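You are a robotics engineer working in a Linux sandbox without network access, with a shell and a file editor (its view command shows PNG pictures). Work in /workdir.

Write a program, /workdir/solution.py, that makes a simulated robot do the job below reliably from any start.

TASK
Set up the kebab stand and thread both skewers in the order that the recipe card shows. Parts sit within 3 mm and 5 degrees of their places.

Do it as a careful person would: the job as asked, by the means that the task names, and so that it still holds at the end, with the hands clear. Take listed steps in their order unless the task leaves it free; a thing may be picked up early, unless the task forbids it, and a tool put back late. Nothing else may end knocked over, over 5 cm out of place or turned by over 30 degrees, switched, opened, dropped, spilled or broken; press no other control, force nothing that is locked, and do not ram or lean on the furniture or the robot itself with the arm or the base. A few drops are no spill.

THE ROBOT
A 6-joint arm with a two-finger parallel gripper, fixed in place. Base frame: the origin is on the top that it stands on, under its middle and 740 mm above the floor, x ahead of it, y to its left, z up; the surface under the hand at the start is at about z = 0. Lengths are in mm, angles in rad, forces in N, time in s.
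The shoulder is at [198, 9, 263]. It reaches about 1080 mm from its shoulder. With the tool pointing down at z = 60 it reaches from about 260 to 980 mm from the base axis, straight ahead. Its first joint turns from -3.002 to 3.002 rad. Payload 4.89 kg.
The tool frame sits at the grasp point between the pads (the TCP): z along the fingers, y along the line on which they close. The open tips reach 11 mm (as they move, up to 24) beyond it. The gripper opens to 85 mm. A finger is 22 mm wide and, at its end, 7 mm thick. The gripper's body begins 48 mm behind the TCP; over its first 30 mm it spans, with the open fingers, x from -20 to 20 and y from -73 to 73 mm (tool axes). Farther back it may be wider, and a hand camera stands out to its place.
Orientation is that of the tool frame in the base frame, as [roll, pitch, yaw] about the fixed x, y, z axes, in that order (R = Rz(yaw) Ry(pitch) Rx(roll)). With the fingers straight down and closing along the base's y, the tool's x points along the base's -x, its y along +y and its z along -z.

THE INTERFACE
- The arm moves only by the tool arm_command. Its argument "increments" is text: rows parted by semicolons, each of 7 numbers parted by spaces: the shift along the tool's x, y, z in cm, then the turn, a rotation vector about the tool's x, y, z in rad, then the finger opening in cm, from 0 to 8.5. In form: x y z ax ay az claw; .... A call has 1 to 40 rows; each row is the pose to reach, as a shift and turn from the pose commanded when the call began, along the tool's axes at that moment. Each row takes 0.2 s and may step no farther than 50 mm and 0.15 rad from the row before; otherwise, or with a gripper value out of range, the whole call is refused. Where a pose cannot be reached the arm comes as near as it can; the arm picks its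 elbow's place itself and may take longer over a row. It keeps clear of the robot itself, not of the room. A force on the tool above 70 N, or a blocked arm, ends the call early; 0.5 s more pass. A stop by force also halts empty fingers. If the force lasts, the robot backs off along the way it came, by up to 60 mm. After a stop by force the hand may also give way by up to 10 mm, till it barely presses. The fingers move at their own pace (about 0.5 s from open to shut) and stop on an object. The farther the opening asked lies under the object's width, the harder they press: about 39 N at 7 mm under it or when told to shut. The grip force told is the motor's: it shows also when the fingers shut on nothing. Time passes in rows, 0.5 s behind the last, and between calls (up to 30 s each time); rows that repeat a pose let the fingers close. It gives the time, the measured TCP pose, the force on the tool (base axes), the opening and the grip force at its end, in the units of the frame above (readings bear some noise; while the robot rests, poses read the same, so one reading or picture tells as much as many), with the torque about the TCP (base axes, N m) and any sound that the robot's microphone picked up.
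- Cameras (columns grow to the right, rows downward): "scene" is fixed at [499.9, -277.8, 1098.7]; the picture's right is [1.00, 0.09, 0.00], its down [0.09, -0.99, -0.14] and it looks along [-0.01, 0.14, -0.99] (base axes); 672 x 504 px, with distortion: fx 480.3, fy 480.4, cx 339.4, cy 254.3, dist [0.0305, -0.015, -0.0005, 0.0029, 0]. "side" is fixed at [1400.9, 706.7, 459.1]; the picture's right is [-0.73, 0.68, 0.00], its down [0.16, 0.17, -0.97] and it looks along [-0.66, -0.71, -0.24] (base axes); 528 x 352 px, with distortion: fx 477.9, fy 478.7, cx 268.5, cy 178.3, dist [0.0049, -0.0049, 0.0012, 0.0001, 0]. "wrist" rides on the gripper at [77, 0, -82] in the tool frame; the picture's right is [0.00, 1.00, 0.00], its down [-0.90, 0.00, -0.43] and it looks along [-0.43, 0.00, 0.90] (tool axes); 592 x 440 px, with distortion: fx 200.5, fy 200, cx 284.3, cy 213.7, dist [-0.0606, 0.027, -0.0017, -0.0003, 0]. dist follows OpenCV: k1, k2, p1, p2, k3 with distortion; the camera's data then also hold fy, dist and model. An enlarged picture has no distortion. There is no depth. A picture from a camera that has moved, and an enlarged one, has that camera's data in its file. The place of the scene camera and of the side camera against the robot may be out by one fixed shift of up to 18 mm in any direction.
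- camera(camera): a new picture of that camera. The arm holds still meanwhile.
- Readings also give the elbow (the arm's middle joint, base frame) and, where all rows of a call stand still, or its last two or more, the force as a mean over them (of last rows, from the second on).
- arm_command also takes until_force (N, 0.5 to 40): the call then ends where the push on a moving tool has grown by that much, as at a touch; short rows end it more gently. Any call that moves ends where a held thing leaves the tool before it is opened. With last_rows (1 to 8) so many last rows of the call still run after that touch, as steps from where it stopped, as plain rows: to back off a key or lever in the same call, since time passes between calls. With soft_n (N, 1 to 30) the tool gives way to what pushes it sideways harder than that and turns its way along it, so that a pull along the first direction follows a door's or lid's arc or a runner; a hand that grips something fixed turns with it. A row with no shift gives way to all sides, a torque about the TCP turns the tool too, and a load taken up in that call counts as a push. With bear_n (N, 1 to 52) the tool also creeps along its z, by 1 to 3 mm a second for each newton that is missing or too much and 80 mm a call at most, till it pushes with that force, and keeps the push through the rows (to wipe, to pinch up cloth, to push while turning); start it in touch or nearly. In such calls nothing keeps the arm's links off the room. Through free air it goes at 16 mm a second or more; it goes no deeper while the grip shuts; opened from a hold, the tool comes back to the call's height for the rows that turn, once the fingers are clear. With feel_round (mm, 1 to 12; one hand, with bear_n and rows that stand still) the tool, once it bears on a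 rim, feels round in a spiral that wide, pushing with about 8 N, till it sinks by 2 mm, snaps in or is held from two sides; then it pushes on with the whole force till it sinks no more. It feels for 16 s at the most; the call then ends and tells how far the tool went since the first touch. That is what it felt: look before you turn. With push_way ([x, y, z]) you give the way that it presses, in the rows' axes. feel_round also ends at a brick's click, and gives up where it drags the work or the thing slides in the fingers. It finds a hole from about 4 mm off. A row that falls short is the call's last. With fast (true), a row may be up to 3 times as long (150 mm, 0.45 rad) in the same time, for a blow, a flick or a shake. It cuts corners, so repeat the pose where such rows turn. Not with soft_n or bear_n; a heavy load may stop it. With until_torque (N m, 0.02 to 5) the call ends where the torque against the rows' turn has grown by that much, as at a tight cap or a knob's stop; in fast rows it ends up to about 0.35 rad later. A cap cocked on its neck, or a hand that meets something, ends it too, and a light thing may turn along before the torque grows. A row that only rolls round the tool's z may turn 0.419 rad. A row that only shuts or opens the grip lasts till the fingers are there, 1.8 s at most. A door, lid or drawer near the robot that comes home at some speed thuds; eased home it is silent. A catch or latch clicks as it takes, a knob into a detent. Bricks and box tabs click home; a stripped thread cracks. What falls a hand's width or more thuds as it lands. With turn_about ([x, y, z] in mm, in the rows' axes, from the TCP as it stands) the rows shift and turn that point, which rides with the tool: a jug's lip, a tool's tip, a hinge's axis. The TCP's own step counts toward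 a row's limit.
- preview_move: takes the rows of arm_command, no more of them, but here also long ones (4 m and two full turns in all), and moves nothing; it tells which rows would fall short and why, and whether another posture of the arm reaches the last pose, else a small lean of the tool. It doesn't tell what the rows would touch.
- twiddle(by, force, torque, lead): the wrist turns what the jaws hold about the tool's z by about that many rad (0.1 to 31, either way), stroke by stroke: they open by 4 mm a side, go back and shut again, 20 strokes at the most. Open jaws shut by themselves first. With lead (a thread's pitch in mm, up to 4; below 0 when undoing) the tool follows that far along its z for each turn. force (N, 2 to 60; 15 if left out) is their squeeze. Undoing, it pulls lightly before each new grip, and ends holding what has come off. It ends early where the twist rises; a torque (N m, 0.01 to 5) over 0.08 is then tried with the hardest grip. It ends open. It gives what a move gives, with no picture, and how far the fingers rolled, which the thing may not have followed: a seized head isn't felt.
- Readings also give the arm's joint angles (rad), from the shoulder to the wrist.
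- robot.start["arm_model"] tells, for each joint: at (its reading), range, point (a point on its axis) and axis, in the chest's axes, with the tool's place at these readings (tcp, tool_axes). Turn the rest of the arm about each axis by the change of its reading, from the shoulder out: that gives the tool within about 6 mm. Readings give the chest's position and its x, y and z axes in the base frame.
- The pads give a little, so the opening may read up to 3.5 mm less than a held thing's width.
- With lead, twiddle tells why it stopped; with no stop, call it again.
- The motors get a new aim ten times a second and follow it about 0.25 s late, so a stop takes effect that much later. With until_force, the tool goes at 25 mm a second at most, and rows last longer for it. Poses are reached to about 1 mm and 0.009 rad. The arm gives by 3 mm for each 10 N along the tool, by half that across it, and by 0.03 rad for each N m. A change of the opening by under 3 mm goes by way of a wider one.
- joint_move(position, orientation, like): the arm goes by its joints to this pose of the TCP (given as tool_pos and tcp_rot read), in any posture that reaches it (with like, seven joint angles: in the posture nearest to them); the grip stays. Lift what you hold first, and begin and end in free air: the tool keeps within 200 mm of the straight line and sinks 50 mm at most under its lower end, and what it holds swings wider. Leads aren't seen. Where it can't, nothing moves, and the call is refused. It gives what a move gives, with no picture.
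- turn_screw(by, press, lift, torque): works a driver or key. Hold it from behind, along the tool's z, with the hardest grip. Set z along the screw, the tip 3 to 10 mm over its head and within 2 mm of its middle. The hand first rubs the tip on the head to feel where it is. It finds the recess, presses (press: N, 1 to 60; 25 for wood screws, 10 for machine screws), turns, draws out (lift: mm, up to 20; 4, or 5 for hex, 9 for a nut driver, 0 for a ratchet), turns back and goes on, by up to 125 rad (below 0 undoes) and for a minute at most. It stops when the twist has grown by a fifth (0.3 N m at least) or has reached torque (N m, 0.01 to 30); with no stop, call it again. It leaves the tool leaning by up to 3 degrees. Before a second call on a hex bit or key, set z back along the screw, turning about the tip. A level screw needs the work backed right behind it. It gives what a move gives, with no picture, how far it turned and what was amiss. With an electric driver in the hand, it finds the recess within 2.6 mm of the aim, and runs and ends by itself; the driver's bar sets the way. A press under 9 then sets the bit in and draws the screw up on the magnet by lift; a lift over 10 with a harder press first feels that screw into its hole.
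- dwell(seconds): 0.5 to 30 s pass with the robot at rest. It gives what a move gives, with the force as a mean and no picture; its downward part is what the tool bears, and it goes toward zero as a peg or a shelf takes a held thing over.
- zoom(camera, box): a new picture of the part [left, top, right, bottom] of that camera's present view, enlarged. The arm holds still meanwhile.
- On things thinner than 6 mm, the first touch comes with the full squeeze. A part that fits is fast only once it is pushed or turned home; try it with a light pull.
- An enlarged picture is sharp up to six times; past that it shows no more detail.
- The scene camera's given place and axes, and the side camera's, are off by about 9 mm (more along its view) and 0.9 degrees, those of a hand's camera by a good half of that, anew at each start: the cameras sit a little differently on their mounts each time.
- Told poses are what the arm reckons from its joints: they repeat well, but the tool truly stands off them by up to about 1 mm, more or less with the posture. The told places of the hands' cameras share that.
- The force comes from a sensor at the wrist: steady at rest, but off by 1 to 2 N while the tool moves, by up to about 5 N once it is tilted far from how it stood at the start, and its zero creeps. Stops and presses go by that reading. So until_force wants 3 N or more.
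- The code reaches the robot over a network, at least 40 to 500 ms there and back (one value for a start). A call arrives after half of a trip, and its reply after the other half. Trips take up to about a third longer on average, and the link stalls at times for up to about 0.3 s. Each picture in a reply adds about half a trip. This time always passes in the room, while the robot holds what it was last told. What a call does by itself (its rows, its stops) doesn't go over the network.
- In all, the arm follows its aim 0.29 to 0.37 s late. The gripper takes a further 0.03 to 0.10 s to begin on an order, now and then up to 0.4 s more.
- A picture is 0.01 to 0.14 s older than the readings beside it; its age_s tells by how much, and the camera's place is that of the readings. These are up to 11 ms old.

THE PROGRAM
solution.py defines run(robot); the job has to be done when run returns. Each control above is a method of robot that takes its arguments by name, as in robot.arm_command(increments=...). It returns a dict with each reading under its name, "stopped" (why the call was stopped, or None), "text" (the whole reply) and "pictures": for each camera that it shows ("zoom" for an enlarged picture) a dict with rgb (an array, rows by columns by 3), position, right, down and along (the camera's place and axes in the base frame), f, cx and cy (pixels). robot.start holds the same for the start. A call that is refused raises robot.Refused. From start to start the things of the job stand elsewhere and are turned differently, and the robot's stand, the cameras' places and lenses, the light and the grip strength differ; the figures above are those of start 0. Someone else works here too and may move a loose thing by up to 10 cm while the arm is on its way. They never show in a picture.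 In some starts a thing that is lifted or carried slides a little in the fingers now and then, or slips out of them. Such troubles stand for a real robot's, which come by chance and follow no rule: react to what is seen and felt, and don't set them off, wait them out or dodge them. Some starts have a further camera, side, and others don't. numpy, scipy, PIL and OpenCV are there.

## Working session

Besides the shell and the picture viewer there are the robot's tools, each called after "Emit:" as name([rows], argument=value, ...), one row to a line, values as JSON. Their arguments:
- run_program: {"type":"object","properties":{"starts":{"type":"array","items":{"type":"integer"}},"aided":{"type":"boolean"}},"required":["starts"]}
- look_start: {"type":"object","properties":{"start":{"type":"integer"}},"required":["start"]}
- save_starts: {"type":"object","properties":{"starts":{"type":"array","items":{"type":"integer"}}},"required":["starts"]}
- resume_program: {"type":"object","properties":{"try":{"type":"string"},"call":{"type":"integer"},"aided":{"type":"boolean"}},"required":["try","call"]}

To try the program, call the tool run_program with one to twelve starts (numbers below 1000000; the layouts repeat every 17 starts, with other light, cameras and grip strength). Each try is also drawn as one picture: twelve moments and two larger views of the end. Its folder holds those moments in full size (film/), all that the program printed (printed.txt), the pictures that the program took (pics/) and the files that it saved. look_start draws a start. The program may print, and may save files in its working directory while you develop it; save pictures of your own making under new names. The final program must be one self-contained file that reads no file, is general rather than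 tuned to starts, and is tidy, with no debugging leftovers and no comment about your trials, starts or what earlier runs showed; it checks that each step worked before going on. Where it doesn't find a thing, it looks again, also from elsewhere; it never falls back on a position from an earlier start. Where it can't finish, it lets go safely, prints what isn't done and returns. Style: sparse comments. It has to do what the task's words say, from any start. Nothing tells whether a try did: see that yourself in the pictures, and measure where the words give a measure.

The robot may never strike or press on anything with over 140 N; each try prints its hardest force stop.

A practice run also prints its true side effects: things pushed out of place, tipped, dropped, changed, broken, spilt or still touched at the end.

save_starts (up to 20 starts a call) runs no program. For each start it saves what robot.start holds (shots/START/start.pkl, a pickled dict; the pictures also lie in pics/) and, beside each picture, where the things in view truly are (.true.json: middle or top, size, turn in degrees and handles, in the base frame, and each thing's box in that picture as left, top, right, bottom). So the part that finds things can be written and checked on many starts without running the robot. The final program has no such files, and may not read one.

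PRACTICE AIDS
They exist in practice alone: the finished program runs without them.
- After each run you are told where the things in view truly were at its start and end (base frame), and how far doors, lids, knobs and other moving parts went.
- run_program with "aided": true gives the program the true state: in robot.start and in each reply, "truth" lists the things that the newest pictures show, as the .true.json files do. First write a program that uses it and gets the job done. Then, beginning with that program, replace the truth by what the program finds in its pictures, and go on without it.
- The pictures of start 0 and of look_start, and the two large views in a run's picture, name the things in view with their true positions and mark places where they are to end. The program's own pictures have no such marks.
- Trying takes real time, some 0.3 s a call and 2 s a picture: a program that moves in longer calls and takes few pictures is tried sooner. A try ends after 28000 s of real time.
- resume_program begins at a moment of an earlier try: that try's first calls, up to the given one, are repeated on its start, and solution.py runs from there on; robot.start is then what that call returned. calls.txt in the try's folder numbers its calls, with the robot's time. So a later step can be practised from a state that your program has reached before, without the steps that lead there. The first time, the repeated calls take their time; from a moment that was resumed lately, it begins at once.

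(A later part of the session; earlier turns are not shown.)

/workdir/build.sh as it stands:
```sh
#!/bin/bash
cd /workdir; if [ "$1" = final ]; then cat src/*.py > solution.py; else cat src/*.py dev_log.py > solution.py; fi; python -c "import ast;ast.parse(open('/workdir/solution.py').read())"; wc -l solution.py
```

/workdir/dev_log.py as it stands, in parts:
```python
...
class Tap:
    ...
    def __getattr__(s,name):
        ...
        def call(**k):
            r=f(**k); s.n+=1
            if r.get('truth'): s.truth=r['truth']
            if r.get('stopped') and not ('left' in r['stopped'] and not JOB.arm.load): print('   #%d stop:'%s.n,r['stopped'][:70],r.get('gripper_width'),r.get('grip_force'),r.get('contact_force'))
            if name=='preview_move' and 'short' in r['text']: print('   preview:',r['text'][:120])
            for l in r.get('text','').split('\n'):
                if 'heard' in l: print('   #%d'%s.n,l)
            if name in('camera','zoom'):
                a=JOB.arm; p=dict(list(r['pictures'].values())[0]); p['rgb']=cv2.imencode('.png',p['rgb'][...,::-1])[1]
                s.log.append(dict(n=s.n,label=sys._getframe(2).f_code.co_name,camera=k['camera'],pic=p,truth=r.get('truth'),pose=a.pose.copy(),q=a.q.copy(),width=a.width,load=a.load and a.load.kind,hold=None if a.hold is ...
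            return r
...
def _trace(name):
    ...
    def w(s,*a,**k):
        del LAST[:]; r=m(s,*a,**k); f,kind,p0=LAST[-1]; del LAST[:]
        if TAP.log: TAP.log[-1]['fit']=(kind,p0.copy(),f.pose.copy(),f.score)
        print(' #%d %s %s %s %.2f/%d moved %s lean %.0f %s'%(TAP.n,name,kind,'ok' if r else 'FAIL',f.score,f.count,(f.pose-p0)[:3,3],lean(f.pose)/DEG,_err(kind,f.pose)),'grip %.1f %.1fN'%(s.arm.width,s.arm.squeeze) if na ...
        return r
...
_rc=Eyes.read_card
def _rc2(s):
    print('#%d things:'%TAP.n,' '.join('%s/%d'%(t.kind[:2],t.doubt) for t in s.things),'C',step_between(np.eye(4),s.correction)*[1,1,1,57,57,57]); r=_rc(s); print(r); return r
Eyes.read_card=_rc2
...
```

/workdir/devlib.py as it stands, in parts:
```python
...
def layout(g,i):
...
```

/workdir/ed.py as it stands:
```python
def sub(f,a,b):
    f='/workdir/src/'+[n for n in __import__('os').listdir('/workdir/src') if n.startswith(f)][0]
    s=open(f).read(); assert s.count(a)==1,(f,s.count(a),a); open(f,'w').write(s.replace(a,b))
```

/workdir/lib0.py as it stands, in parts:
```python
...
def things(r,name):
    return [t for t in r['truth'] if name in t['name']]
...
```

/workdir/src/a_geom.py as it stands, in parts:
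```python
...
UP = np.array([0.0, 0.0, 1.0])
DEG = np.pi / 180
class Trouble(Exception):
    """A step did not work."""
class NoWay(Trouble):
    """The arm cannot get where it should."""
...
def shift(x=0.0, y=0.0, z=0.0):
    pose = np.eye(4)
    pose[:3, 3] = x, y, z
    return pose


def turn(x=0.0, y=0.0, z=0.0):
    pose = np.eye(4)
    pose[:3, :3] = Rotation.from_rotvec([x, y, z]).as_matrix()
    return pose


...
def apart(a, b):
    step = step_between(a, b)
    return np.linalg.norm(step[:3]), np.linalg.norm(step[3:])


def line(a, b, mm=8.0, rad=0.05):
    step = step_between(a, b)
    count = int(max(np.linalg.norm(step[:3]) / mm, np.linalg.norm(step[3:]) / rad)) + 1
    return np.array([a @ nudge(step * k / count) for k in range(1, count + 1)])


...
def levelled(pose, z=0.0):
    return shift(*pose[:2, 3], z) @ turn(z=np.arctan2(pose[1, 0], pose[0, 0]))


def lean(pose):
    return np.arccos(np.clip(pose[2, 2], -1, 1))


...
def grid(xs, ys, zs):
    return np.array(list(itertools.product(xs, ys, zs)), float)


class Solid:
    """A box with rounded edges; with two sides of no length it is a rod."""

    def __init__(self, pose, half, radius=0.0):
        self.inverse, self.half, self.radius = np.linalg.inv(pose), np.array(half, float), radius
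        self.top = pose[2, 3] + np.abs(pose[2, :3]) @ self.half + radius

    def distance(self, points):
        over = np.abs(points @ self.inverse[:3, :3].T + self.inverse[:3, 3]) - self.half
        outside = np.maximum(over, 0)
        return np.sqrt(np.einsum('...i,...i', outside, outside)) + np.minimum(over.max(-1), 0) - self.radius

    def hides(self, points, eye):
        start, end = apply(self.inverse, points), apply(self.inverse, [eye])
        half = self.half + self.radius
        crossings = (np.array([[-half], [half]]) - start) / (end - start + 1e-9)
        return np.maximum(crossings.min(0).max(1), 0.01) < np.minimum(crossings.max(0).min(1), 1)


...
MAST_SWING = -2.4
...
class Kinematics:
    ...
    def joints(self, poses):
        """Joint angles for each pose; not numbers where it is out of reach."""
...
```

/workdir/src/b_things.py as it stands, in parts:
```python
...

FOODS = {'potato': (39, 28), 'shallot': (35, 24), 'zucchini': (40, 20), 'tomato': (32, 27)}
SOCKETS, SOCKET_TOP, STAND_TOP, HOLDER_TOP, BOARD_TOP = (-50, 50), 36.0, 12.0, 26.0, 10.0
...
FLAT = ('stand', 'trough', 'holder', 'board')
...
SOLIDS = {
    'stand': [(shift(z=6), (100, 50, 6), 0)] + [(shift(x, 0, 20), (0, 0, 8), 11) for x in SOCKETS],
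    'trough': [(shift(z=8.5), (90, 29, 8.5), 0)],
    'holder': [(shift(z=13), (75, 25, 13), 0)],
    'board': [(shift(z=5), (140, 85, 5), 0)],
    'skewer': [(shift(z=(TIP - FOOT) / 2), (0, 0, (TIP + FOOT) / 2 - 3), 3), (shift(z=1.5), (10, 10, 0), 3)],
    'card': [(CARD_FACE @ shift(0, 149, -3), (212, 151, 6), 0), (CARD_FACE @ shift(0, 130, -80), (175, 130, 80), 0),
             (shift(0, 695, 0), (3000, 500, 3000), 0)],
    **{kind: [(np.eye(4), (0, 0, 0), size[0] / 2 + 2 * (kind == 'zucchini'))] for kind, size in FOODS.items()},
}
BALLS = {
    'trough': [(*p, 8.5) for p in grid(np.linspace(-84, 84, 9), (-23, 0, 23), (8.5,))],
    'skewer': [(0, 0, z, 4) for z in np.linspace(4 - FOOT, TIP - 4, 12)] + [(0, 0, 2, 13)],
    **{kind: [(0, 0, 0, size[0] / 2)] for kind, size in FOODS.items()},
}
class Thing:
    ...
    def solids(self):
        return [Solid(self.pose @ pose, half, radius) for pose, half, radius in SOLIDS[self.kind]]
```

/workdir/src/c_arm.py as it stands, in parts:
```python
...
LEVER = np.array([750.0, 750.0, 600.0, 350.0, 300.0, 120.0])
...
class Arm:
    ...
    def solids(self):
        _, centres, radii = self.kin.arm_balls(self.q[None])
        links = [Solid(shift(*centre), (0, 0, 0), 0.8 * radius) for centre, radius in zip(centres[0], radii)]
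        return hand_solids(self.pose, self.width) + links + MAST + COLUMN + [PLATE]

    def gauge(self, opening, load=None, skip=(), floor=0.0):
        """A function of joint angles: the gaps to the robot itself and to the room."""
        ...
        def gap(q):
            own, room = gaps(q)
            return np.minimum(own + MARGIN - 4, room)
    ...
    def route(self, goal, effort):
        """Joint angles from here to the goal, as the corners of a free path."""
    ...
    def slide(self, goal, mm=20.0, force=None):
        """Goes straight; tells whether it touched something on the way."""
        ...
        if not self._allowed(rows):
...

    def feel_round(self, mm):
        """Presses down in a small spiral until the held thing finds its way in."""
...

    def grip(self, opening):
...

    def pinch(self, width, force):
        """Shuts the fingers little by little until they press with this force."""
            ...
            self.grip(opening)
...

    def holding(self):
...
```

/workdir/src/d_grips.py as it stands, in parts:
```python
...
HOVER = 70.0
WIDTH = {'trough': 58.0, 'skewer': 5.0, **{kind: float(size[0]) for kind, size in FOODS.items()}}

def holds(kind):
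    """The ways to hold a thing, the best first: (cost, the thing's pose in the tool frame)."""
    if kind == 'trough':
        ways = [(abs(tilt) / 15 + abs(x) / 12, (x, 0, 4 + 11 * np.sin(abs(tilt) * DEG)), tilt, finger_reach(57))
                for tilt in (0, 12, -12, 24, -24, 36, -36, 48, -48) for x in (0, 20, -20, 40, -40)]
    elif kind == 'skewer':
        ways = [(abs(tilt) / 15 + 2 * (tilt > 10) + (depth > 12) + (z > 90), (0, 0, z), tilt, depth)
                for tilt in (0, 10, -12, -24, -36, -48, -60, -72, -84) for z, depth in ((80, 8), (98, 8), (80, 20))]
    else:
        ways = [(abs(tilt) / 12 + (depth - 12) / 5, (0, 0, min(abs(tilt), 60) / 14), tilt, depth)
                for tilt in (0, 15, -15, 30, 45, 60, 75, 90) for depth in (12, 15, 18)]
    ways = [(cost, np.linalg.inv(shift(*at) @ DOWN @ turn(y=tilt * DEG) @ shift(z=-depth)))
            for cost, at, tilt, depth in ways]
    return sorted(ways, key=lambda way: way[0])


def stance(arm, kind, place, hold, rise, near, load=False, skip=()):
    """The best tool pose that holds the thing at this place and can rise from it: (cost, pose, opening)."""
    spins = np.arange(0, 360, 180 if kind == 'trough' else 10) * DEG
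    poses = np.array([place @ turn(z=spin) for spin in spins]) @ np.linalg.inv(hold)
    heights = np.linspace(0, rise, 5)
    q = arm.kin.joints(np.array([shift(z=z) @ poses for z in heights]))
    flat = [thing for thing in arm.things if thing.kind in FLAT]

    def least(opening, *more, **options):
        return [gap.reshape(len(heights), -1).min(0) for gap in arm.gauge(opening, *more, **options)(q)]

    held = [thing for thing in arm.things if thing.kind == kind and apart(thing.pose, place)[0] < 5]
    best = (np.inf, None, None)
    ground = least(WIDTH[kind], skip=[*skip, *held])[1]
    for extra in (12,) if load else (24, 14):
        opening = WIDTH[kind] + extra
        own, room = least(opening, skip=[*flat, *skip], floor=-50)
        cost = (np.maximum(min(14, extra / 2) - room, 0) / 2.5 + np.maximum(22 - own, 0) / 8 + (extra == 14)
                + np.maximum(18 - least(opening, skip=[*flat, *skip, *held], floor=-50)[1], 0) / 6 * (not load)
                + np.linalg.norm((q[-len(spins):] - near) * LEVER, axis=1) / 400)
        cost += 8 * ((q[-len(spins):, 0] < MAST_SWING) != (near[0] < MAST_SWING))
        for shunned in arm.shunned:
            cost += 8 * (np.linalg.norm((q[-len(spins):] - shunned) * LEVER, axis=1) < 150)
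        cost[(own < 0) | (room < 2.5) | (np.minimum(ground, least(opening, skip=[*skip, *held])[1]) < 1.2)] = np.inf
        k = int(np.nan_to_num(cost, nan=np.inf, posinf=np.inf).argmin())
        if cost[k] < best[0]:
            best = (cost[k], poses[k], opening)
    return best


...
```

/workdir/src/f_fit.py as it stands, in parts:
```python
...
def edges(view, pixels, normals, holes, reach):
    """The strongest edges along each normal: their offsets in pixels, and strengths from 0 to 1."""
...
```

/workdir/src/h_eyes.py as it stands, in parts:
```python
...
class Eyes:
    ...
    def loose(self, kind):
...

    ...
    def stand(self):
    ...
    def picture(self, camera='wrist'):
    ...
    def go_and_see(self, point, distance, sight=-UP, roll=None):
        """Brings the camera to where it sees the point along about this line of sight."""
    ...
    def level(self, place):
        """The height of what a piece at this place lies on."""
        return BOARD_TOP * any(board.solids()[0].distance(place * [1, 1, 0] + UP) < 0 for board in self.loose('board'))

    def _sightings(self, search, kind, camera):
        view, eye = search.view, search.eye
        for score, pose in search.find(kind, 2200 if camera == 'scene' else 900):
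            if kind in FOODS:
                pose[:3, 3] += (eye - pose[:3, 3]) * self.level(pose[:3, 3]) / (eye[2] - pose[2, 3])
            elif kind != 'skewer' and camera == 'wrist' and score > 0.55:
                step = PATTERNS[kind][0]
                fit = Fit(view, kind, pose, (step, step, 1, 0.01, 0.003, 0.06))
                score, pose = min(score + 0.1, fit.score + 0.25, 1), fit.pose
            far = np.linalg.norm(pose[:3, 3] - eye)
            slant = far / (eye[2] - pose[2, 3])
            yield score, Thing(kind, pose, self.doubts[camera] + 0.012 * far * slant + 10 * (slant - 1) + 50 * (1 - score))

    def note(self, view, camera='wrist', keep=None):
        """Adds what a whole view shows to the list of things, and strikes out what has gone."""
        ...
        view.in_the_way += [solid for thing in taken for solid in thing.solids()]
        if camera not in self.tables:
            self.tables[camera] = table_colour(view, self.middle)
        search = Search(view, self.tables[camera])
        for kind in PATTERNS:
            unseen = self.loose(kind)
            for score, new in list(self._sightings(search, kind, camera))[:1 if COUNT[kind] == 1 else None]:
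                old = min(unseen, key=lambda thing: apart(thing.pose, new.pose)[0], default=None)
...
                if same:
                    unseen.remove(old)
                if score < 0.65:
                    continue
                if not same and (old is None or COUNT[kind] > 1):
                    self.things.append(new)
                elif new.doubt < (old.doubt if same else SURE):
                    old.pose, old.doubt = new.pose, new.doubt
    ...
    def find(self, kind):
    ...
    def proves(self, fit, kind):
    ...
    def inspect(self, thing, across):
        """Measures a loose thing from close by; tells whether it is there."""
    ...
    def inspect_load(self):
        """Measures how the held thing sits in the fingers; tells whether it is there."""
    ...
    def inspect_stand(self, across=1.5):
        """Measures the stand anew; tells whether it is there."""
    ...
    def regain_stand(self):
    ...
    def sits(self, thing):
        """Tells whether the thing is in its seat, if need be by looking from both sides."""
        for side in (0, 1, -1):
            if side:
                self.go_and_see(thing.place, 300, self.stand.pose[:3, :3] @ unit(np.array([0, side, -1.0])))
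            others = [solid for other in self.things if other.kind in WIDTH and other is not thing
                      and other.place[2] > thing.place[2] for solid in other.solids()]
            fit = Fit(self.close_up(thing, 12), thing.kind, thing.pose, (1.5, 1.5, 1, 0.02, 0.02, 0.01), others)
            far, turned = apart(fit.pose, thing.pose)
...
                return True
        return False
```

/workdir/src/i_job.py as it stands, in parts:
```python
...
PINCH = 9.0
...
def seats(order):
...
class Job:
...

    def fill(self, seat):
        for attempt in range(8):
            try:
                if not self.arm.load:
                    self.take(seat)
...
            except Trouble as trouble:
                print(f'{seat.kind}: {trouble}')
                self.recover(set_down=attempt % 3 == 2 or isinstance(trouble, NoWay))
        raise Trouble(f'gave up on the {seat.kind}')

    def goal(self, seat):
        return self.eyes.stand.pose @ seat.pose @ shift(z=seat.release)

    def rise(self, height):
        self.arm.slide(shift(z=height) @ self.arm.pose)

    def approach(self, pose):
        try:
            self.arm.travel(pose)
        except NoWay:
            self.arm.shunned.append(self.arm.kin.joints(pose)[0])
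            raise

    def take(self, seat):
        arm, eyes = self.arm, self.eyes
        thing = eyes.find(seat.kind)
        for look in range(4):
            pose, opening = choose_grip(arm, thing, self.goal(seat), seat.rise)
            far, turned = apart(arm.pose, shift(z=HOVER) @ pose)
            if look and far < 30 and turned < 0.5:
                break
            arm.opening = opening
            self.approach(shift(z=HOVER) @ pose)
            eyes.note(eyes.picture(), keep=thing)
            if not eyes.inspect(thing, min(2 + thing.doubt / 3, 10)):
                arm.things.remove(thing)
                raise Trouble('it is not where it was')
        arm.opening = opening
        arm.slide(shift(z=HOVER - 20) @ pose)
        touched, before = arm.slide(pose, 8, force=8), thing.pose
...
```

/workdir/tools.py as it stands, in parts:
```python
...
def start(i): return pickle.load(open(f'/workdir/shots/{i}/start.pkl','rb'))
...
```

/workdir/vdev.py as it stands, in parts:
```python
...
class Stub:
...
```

View /workdir/tmp/a.png

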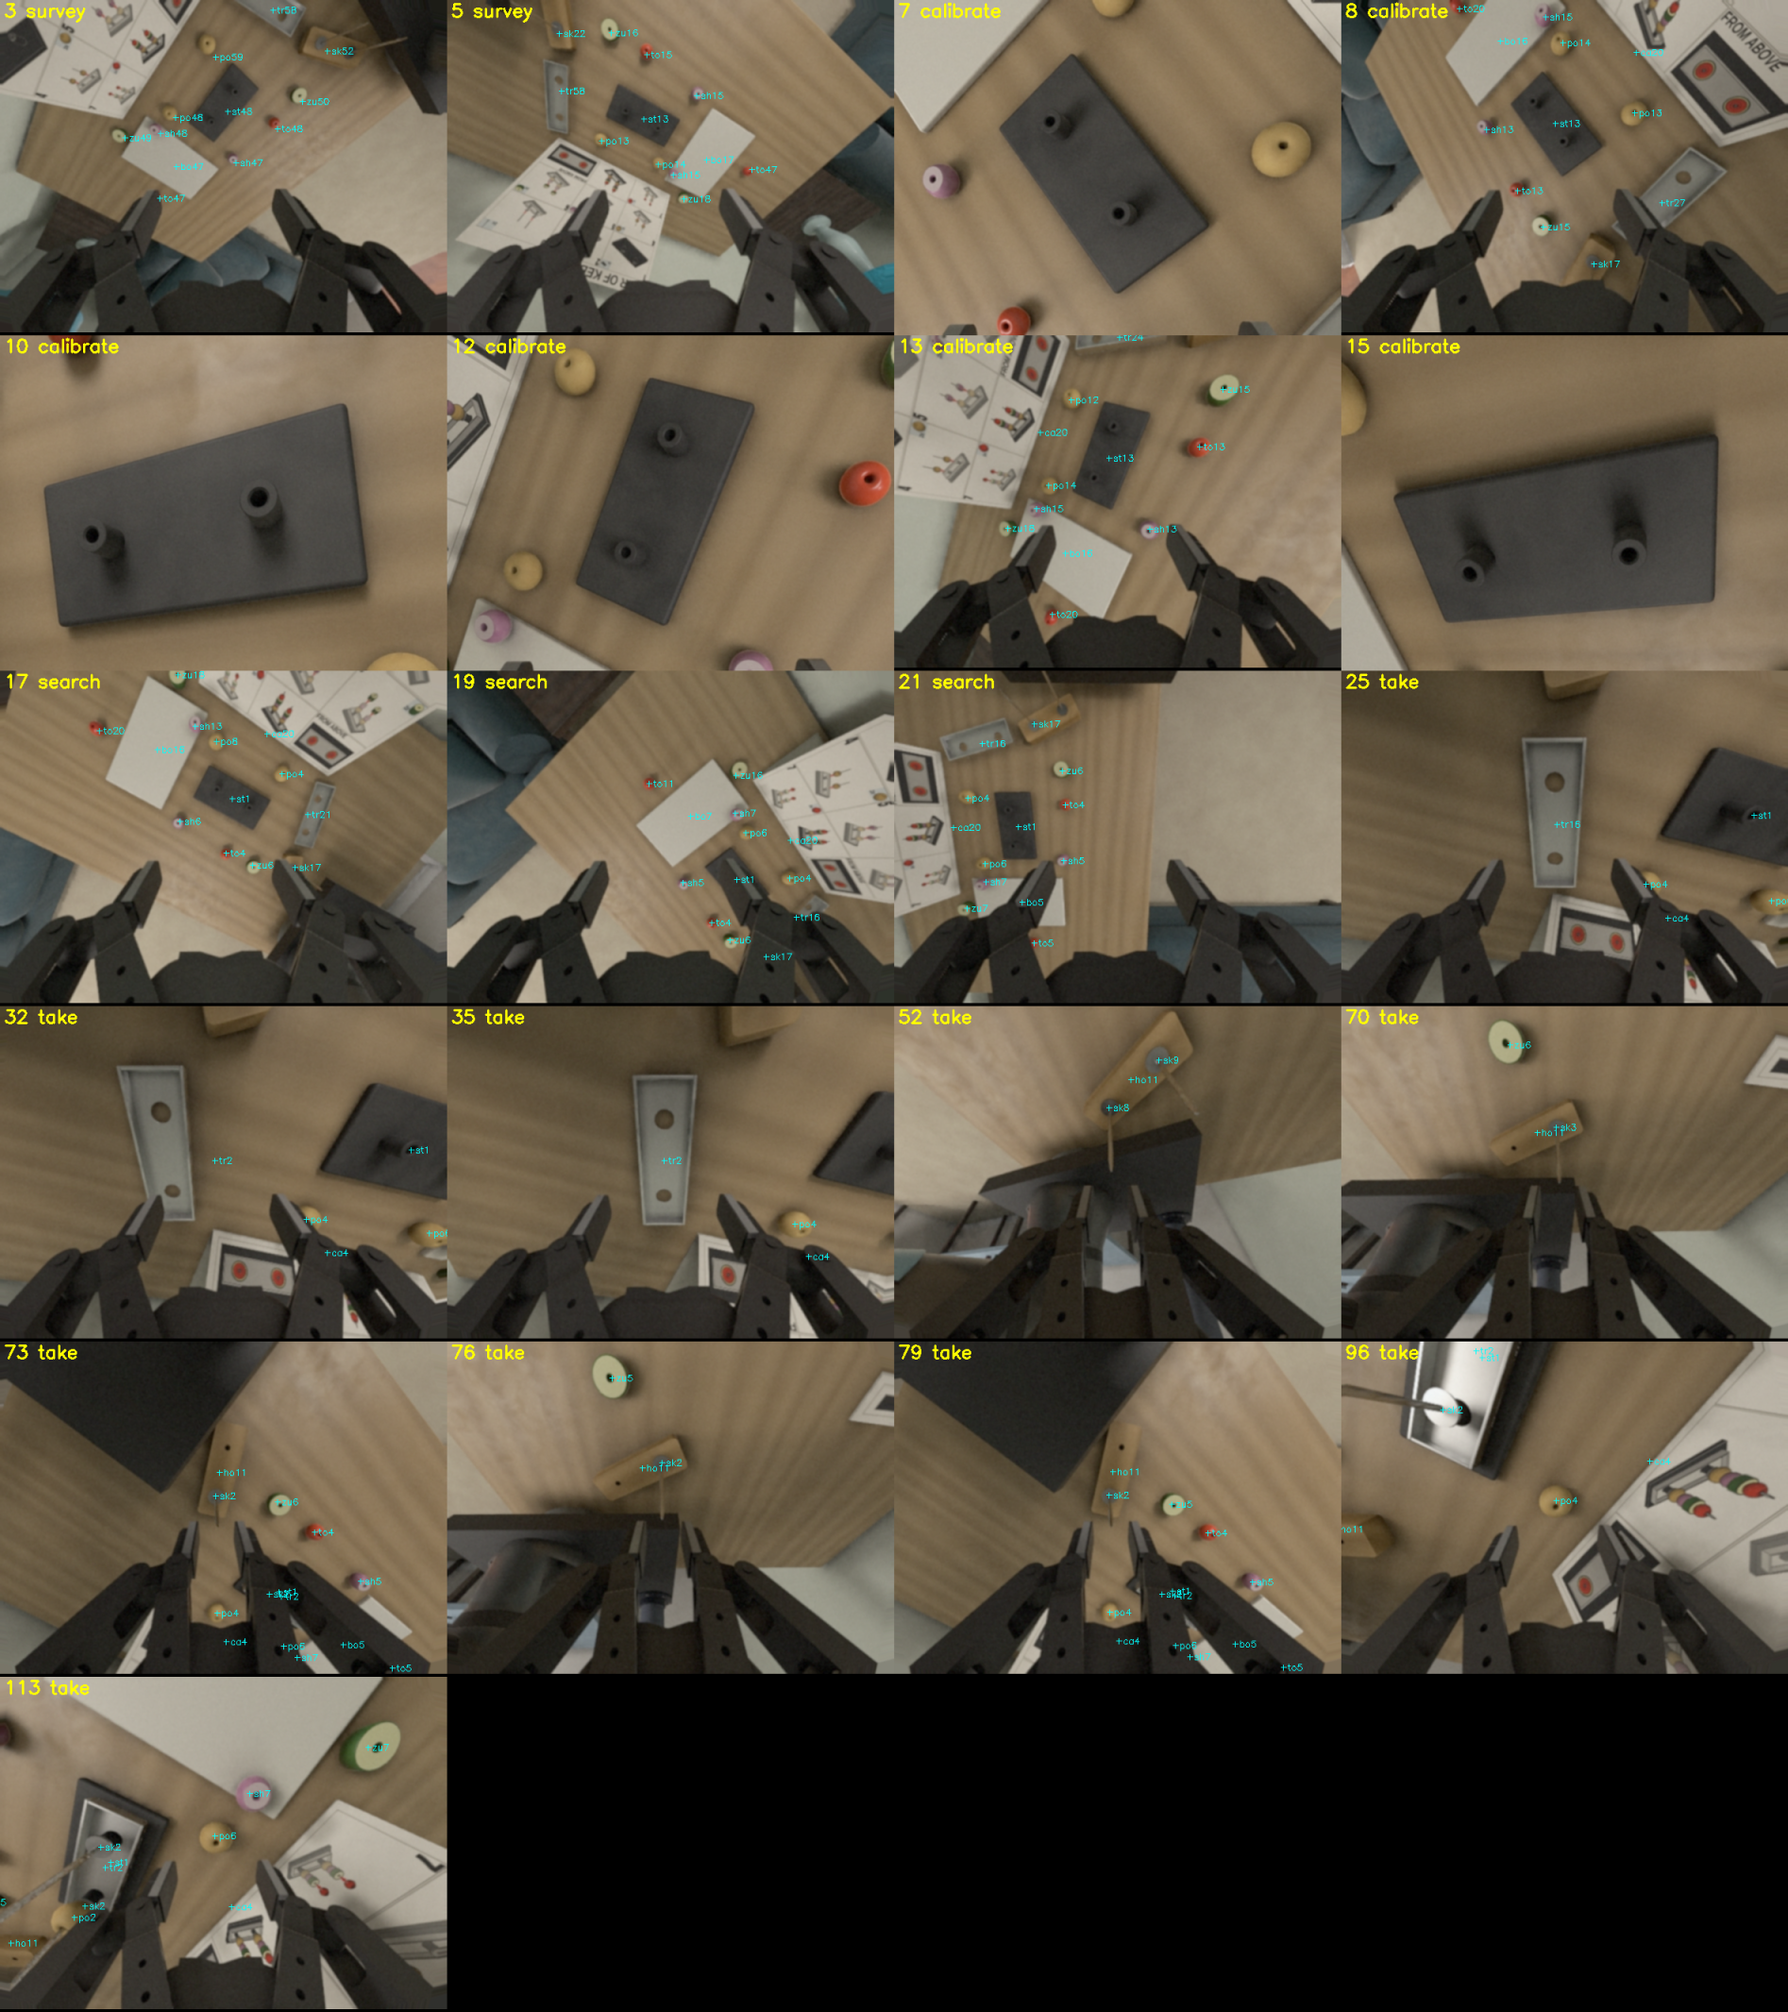

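```bash
cd /workdir && python - <<'EOF'
from ed import sub
sub('a','''    """A box with rounded edges; with two sides of no length it is a rod."""

    def __init__(self, pose, half, radius=0.0):
        self.inverse, self.half, self.radius = np.linalg.inv(pose), np.array(half, float), radius
''','''    """A box or a drum with rounded edges; with two sides of no length it is a rod."""

    def __init__(self, pose, half, radius=0.0, drum=False):
        self.inverse, self.half, self.radius, self.drum = np.linalg.inv(pose), np.array(half, float), radius, drum
''')
sub('a','''        over = np.abs(points @ self.inverse[:3, :3].T + self.inverse[:3, 3]) - self.half
''','''        local = np.abs(points @ self.inverse[:3, :3].T + self.inverse[:3, 3])
        if self.drum:
            local[..., 0], local[..., 1] = np.hypot(local[..., 0], local[..., 1]), 0
        over = local - self.half
''')
sub('b',"FOODS = {'potato': (39, 28), 'shallot': (35, 24), 'zucchini': (40, 20), 'tomato': (32, 27)}",
"# Width, height and radius of the edges.\nFOODS = {'potato': (39, 28, 12), 'shallot': (35, 24, 6), 'zucchini': (40, 20, 1), 'tomato': (32, 27, 12)}")
sub('b',"""    **{kind: [(np.eye(4), (0, 0, 0), size[0] / 2 + 2 * (kind == 'zucchini'))] for kind, size in FOODS.items()},
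}
BALLS""","""    **{kind: [(np.eye(4), np.array([width, width, height]) / 2 - edge, edge, True)] for kind, (width, height, edge) in FOODS.items()},
}
BALLS""")
sub('b',"(shift(z=1.5), (10, 10, 0), 3)]","(shift(z=1.5), (13, 13, 1.5), 0, True)]")
sub('b',"[(shift(x, 0, 20), (0, 0, 8), 11) for x in SOCKETS]","[(shift(x, 0, 24), (10, 10, 12), 0, True) for x in SOCKETS]")
sub('b',"return [Solid(self.pose @ pose, half, radius) for pose, half, radius in SOLIDS[self.kind]]","return [Solid(self.pose @ pose, *shape) for pose, *shape in SOLIDS[self.kind]]")
sub('h',"distance(place * [1, 1, 0] + UP) < 0","distance(place * [1, 1, 0] + 5 * UP) < 0")
sub('h',"min(score + 0.1, fit.score + 0.25, 1), fit.pose","min(score + 0.1, fit.score + 0.25, 1), levelled(fit.pose)")
s=open('src/d_grips.py').read()
s=s[:s.index('def stance')]+'''def stance(arm, kind, place, hold, rise, next_to=None):
    """The best tool pose that holds a thing at this place and can rise from it.

    With next_to, the joint angles at the thing's goal, the thing is yet to be taken there.
    """
    taking, near = next_to is not None, arm.q if next_to is None else next_to
    spins = np.arange(0, 360, 180 if kind == 'trough' else 10) * DEG
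    poses = np.array([place @ turn(z=spin) for spin in spins]) @ np.linalg.inv(hold)
    q = arm.kin.joints(np.array([shift(z=z) @ poses for z in np.linspace(0, rise, 5)]))
    flat = [thing for thing in arm.things if thing.kind in FLAT]
    itself = [thing for thing in arm.things if thing.kind == kind and apart(thing.pose, place)[0] < 5]

    def least(opening, **options):
        return [gap.reshape(5, -1).min(0) for gap in arm.gauge(opening, **options)(q)]

    def way(other):
        return np.linalg.norm((q[-len(spins):] - other) * LEVER, axis=1)

    travel = (way(near) + way(arm.q) * taking) / 400 + 8 * sum(way(shunned) < 150 for shunned in arm.shunned)
    travel += 8 * ((q[-len(spins):, 0] < MAST_SWING) != (near[0] < MAST_SWING))
    best, shut = Stance(np.inf, None, None), least(WIDTH[kind], skip=itself)[1]
    for extra, surcharge in ((24, 0), (14, 1), (8, 4)) if taking else ((12, 0),):
        opening = WIDTH[kind] + extra
        own, room = least(opening, skip=flat, floor=-50)
        cost = travel + surcharge + np.maximum(min(14, extra / 2) - room, 0) / 2.5 + np.maximum(22 - own, 0) / 8
        if taking:
            cost += np.maximum(18 - least(opening, skip=flat + itself, floor=-50)[1], 0) / 6
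        free = (own > 0) & (room > 2.5) & (np.minimum(shut, least(opening, skip=itself)[1]) > 1.2)
        k = int(np.where(free, cost, np.inf).argmin())
        if free[k] and cost[k] < best.cost:
            best = Stance(cost[k], poses[k], opening)
    return best


def choose_grip(arm, thing, goal, rise):
    """The stance for taking a thing that suits its goal as well."""
    best = Stance(np.inf, None, None)
    flips = [np.eye(4)] + [turn(np.pi)] * int(thing.kind in FOODS and lean(thing.pose) > 60 * DEG)
    least = (np.linalg.norm(goal[:3, 3] - thing.place) + np.linalg.norm(arm.pose[:3, 3] - thing.place)) / 500
    for cost, hold in holds(thing.kind):
        if cost + least + 1 > best.cost:
            break
        there = stance(arm, thing.kind, goal, hold, rise)
        for flip in flips * int(there.cost < np.inf):
            here = stance(arm, thing.kind, thing.pose @ flip, hold, HOVER, arm.kin.joints(there.pose)[0])
            if cost + here.cost + there.cost < best.cost:
                best = here._replace(cost=cost + here.cost + there.cost)
    return best
'''
s=s.replace("\n\n\ndef holds","\nStance = collections.namedtuple('Stance', 'cost pose opening')\n\n\ndef holds")
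open('src/d_grips.py','w').write(s)
s=open('src/i_job.py').read()
s=s[:s.index('    def fill')]+'''    def fill(self, seat):
        regrip = False
        for attempt in range(10):
            try:
                if regrip:
                    self.set_down()
                if not self.arm.load:
                    self.take(seat)
                return self.put(seat)
            except Trouble as trouble:
                print(f'{seat.kind}: {trouble}')
                regrip = self.still_held() and (attempt % 3 == 2 or isinstance(trouble, NoWay))
        raise Trouble(f'gave up on the {seat.kind}')

    def still_held(self):
        arm = self.arm
        if arm.load and not arm.holding():
            arm.things.remove(arm.load)
            arm.load = None
        return bool(arm.load)

    def goal(self, seat):
        return self.eyes.stand.pose @ seat.pose @ shift(z=seat.release)

    def rise(self, height):
        self.arm.slide(shift(z=height) @ self.arm.pose)

    def approach(self, pose):
        try:
            self.arm.travel(pose)
        except NoWay:
            self.arm.shunned.append(self.arm.kin.joints(pose)[0])
            raise

    def take(self, seat):
        arm, eyes = self.arm, self.eyes
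        eyes.find(seat.kind)
        thing = min(eyes.loose(seat.kind), key=lambda thing: thing.doubt / 8
                    + min(choose_grip(arm, thing, self.goal(seat), seat.rise).cost, 99))
        for look in range(4):
            _, pose, opening = choose_grip(arm, thing, self.goal(seat), seat.rise)
            if pose is None and look:
                raise NoWay('no room to take it')
            if pose is None:
                eyes.go_and_see(thing.place, 240)
            elif look and close(arm.pose, shift(z=HOVER) @ pose, 30, 0.5):
                break
            else:
                arm.opening = opening
                self.approach(shift(z=HOVER) @ pose)
            eyes.note(eyes.picture(), keep=thing)
            if not eyes.inspect(thing, min(2 + thing.doubt / 3, 10)):
                arm.things.remove(thing)
                raise Trouble('it is not where it was')
        arm.opening, self.origin = opening, thing.pose
        arm.slide(shift(z=HOVER - 20) @ pose)
        if arm.slide(pose, 8, force=8) or not eyes.inspect(thing, 1.5) or not close(thing.pose, self.origin, 4):
            arm.slide(shift(z=HOVER) @ pose)
            raise Trouble('it is not between the fingers')
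        if thing.kind in FOODS:
            arm.pinch(WIDTH[thing.kind], PINCH)
        else:
            arm.grip(WIDTH[thing.kind] + 2)
            arm.grip(WIDTH[thing.kind] - 10)
        if abs(arm.width - WIDTH[thing.kind] + 1) > 4.5 or arm.squeeze < PINCH / 2:
            arm.grip(opening)
            arm.slide(shift(z=HOVER) @ pose)
            raise Trouble('the fingers did not get it')
        arm.load, arm.hold = thing, np.linalg.inv(arm.pose) @ thing.pose
        arm.hold[1, 3] = 0
        self.rise(50)

    def put(self, seat):
        arm, eyes, thing = self.arm, self.eyes, self.arm.load
        for look in range(4):
            _, end, opening = stance(arm, thing.kind, self.goal(seat), arm.hold, seat.rise)
            if end is None:
                raise NoWay('no room to set it in this grip')
            if look and close(arm.pose, shift(z=seat.rise) @ end, 6, 0.2):
                break
            self.approach(shift(z=seat.rise) @ end)
            if not eyes.inspect_load():
                raise Trouble('it does not show in the fingers')
            if not eyes.inspect_stand():
                eyes.regain_stand()
        else:
            raise Trouble('it does not come to rest over its place')
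        arm.slide(shift(z=seat.rise - 8) @ end)
        arm.slide(shift(z=-3 * (seat.release == 0)) @ end, 5, force=5)
        if thing.kind not in FOODS and arm.pose[2, 3] - end[2, 3] > 5:
            arm.feel_round(4)
        if arm.pose[2, 3] - end[2, 3] > max(5, (seat.rise - 36) * (thing.kind in FOODS)):
            arm.slide(shift(z=seat.rise) @ end, 8)
            eyes.regain_stand()
            raise Trouble('it did not go on')
        arm.load = None
        arm.grip(opening)
        thing.pose, thing.seat = eyes.stand.pose @ seat.pose, seat.pose
        self.rise(max(HOVER, seat.rise + 13))
        if not eyes.sits(thing):
            arm.things.remove(thing)
            raise Trouble('it does not sit in its place')

    def set_down(self):
        """Puts what the hand holds on a free spot, or back where it came from."""
        arm, thing = self.arm, self.arm.load
        places = [self.origin]
        if thing.kind in FOODS:
            spots = self.eyes.middle + grid(np.arange(-200, 201, 25), np.arange(-200, 201, 25), (0,))
            room = np.min([solid.distance(spots) for other in arm.things if other is not thing for solid in other.solids()], 0)
            cost = np.linalg.norm(spots - self.eyes.middle, axis=1) / 8 - np.minimum(room, 80)
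            places = [shift(*spot[:2], FOODS[thing.kind][1] / 2) for spot in spots[np.argsort(cost)[:12]]] + places
        for place in places:
            _, end, opening = stance(arm, thing.kind, place, arm.hold, 40)
            if end is not None:
                break
        else:
            place, end, opening = self.origin, self.origin @ np.linalg.inv(arm.hold), WIDTH[thing.kind] + 12
        self.approach(shift(z=40) @ end)
        arm.slide(shift(z=-4) @ end, 5, force=4)
        arm.load = None
        arm.grip(opening)
        thing.pose, thing.doubt = place, 6.0
        self.rise(HOVER)

    def finish(self):
        if self.still_held():
            self.set_down()
        self.rise(max(260 - self.arm.pose[2, 3], 1))


'''+s[s.index('def run'):]
open('src/i_job.py','w').write(s)
sub('a','''def line(a, b''','''def close(a, b, mm, rad=np.pi):
    far, turned = apart(a, b)
    return far < mm and turned <= rad


def line(a, b''')
sub('h','''            far, turned = apart(fit.pose, thing.pose)
            if self.proves(fit, thing.kind) and far < 4 and turned < 6 * DEG:''','''            if self.proves(fit, thing.kind) and close(fit.pose, thing.pose, 4, 6 * DEG):''')
sub('h',"same = old is not None and apart(old.pose, new.pose)[0] < old.doubt + new.doubt + 4","same = old is not None and close(old.pose, new.pose, old.doubt + new.doubt + 4)")
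sub('d',"apart(thing.pose, place)[0] < 5","close(thing.pose, place, 5)")
s=open('dev_log.py').read()
s=s.replace("print(' #%d %s %s %s %.2f/%d moved","(print if not r or f.score<0.58 or lean(f.pose)>8*DEG or np.linalg.norm((f.pose-p0)[:3,3])>(4 if name!='inspect' else 15) else trace)(' #%d %s %s %s %.2f/%d moved")
s=s.replace("LAST=[]\n","LAST=[]\n_print=print\ndef trace(*a,**k):\n    with open('trace.txt','a') as f: _print(*a,file=f)\ndef print(*a,**k): _print(*a,**k); trace(*a)\n")
s=s.replace("and not JOB.arm.load): print(","and not JOB.arm.load): (trace if 'as much as' in r['stopped'] else print)(").replace("print('#%d things:'","trace('#%d things:'").replace("r=_rc(s); print(r)","r=_rc(s); (trace if r==list(FOODS) else print)(r)")
open('dev_log.py','w').write(s)
EOF
cat > plantest2.py <<'EOF'
# offline: whole job through the planner on true layouts
from vdev import *
from tools import start
from devlib import layout
import sys
def sim(i,noise=0):
    rob=Stub(); rob.start=start(i); job=Job(rob); arm=job.arm; rng=np.random.default_rng(i)
    arm.things+=layout(g,i); t0=time.time(); out=[]
    def jump(p):
        path=arm.route(p,1500); arm.pose=p; arm.q=arm.kin.joints(p)[0]; return len(path)
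    arm.pose=shift(z=100)@arm.pose; arm.q=arm.kin.joints(arm.pose)[0]
    for seat in seats(FOODS):
        try:
            st,t=min([(choose_grip(arm,t,job.goal(seat),seat.rise),t) for t in job.eyes.loose(seat.kind)],key=lambda a:a[0].cost)
            if st.pose is None: raise NoWay('no room')
            arm.width=arm.opening=st.opening; n=jump(shift(z=HOVER)@st.pose); q1=arm.q[0]
            arm.load,arm.hold=t,np.linalg.inv(st.pose)@t.pose; arm.width=WIDTH[t.kind]
            if t.kind in FOODS: arm.hold=shift(*rng.normal(size=3)*[1,0,1.5])@arm.hold@turn(*rng.normal(size=3)*.03)
            en=stance(arm,t.kind,job.goal(seat),arm.hold,seat.rise)
            if en.pose is None: raise NoWay('no room to set')
            m=jump(shift(z=seat.rise)@en.pose)
            out.append('%s c%.0f t%.0f%s%s'%(t.kind[:2],st.cost,180-lean(st.pose)/DEG,'' if max(n,m)<=4 else ' rrt',' FAR' if q1<MAST_SWING else ''))
        except Trouble as x: out.append('%s **%s**'%(seat.kind[:2],x))
        arm.load=None; t.seat=seat.pose; t.pose=job.eyes.stand.pose@seat.pose
    print(i,'|'.join(out),'%.0fs'%(time.time()-t0),flush=True)
if __name__=='__main__':
    for i in [int(a) for a in sys.argv[1:]] or range(17): sim(i)
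EOF
(python plantest2.py 0 1 2 3 4 5 6 7 8 > tmp/p1.txt &  python plantest2.py 9 11 12 13 14 15 16 > tmp/p2.txt; wait); cat tmp/p1.txt tmp/p2.txt
```

```text
0 tr c5 t0|sk c4 t0|sk c4 t10 rrt|po c2 t0|po c4 t0|sh c4 t0|sh c6 t0|zu c3 t0|zu c10 t15 rrt|to c3 t0|to c5 t0 29s
1 tr c5 t12|sk c3 t0|sk c4 t10|po c4 t0|po c5 t0|sh c4 t0|sh c7 t0|zu c3 t0|zu c5 t0|to c2 t0|to c3 t0 22s
2 tr c5 t0|sk c5 t10|sk c7 t36 rrt|po c3 t0|po c3 t0|sh c3 t0|sh c4 t0|zu c5 t15|zu c6 t0|to c2 t0|to c6 t0 27s
3 tr c6 t12|sk c6 t24|sk c6 t24 rrt|po c3 t0|po c5 t0|sh c3 t0|sh c3 t0|zu c4 t0|zu c7 t0|to c5 t0|to c8 t15 32s
4 tr c4 t0|sk c3 t0|sk c4 t12 rrt|po c3 t0|po c7 t0 rrt|sh c4 t0|sh c6 t0|zu c3 t0|zu c6 t0|to c2 t0|to c5 t0 27s
5 tr c8 t24|sk c7 t24|sk c7 t12 rrt|po c3 t0|po c3 t0|sh c5 t0|sh c6 t15|zu c3 t0|zu c7 t0|to c2 t0|to c6 t15 33s
6 tr c6 t0|sk c5 t10|sk c6 t24 rrt|po c4 t0|po c6 t0|sh c4 t0|sh c4 t0|zu c4 t0|zu c6 t0|to c6 t15|to c6 t0 39s
7 tr c5 t0|sk c7 t24|sk c8 t36 rrt|po c3 t0|po c2 t0|sh c3 t0|sh c5 t0|zu c2 t0|zu c4 t0|to c2 t0|to c7 t15 30s
8 tr c5 t0|sk c5 t10|sk c6 t24 rrt|po c5 t0|po c8 t15|sh c4 t0|sh c6 t0|zu c7 t0|zu c8 t15|to c3 t0|to c2 t0 36s
9 tr c4 t0|sk c6 t12|sk c6 t10 rrt|po c3 t0|po c7 t15|sh c3 t0|sh c14 t60|zu c4 t0|zu c8 t15|to c2 t0|to c7 t15 44s
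11 tr c7 t24|sk c8 t48|sk c10 t48 rrt|po c5 t15|po c6 t15|sh c3 t0|sh c4 t0|zu c4 t0|zu c6 t15|to c2 t0|to c3 t15 33s
12 tr c5 t0|sk c5 t0|sk c8 t10 rrt|po c3 t0|po c6 t15|sh c3 t0|sh c6 t0|zu c3 t0|zu c7 t0|to c2 t0|to c2 t0 26s
13 tr c5 t0|sk c6 t10|sk c8 t24 rrt|po c3 t0|po c4 t0|sh c3 t0|sh c7 t15|zu c3 t0|zu c3 t0|to c3 t0|to c4 t0 24s
14 tr c6 t0|sk c4 t0|sk c4 t10 rrt|po c2 t0|po c7 t15|sh c4 t0|sh c4 t0|zu c3 t0|zu c3 t0|to c2 t0|to c6 t0 24s
15 tr c8 t0|sk c6 t24|sk c7 t36 rrt|po c2 t0|po c5 t0|sh c2 t0|sh c5 t0|zu c3 t0|zu c3 t0|to c2 t0|to c5 t15 26s
16 tr c5 t0|sk c6 t10|sk c5 t12 rrt|po c3 t0|po c4 t0|sh c5 t0|sh c6 t0|zu c6 t0|zu c7 t0|to c2 t0|to c6 t0 28s
```

```bash
cd /workdir; ls; cat build.sh; wc -l src/*
```

```text
build.sh
chkself.py
dev_log.py
dev_truth.py
devlib.py
ed.py
fitself.py
kin.py
lib0.py
mont.py
old
pics
plantest.py
plantest2.py
runs
shots
show.py
solution.py
src
start0
sumrun.sh
tmp
tools.py
vdev.py
#!/bin/bash
cd /workdir; if [ "$1" = final ]; then cat src/*.py > solution.py; else cat src/*.py dev_log.py > solution.py; fi; python -c "import ast;ast.parse(open('/workdir/solution.py').read())"; wc -l solution.py
  245 src/a_geom.py
   42 src/b_things.py
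  199 src/c_arm.py
   73 src/d_grips.py
   50 src/e_view.py
  174 src/f_fit.py
  137 src/g_find.py
  267 src/h_eyes.py
  182 src/i_job.py
 1369 total
```

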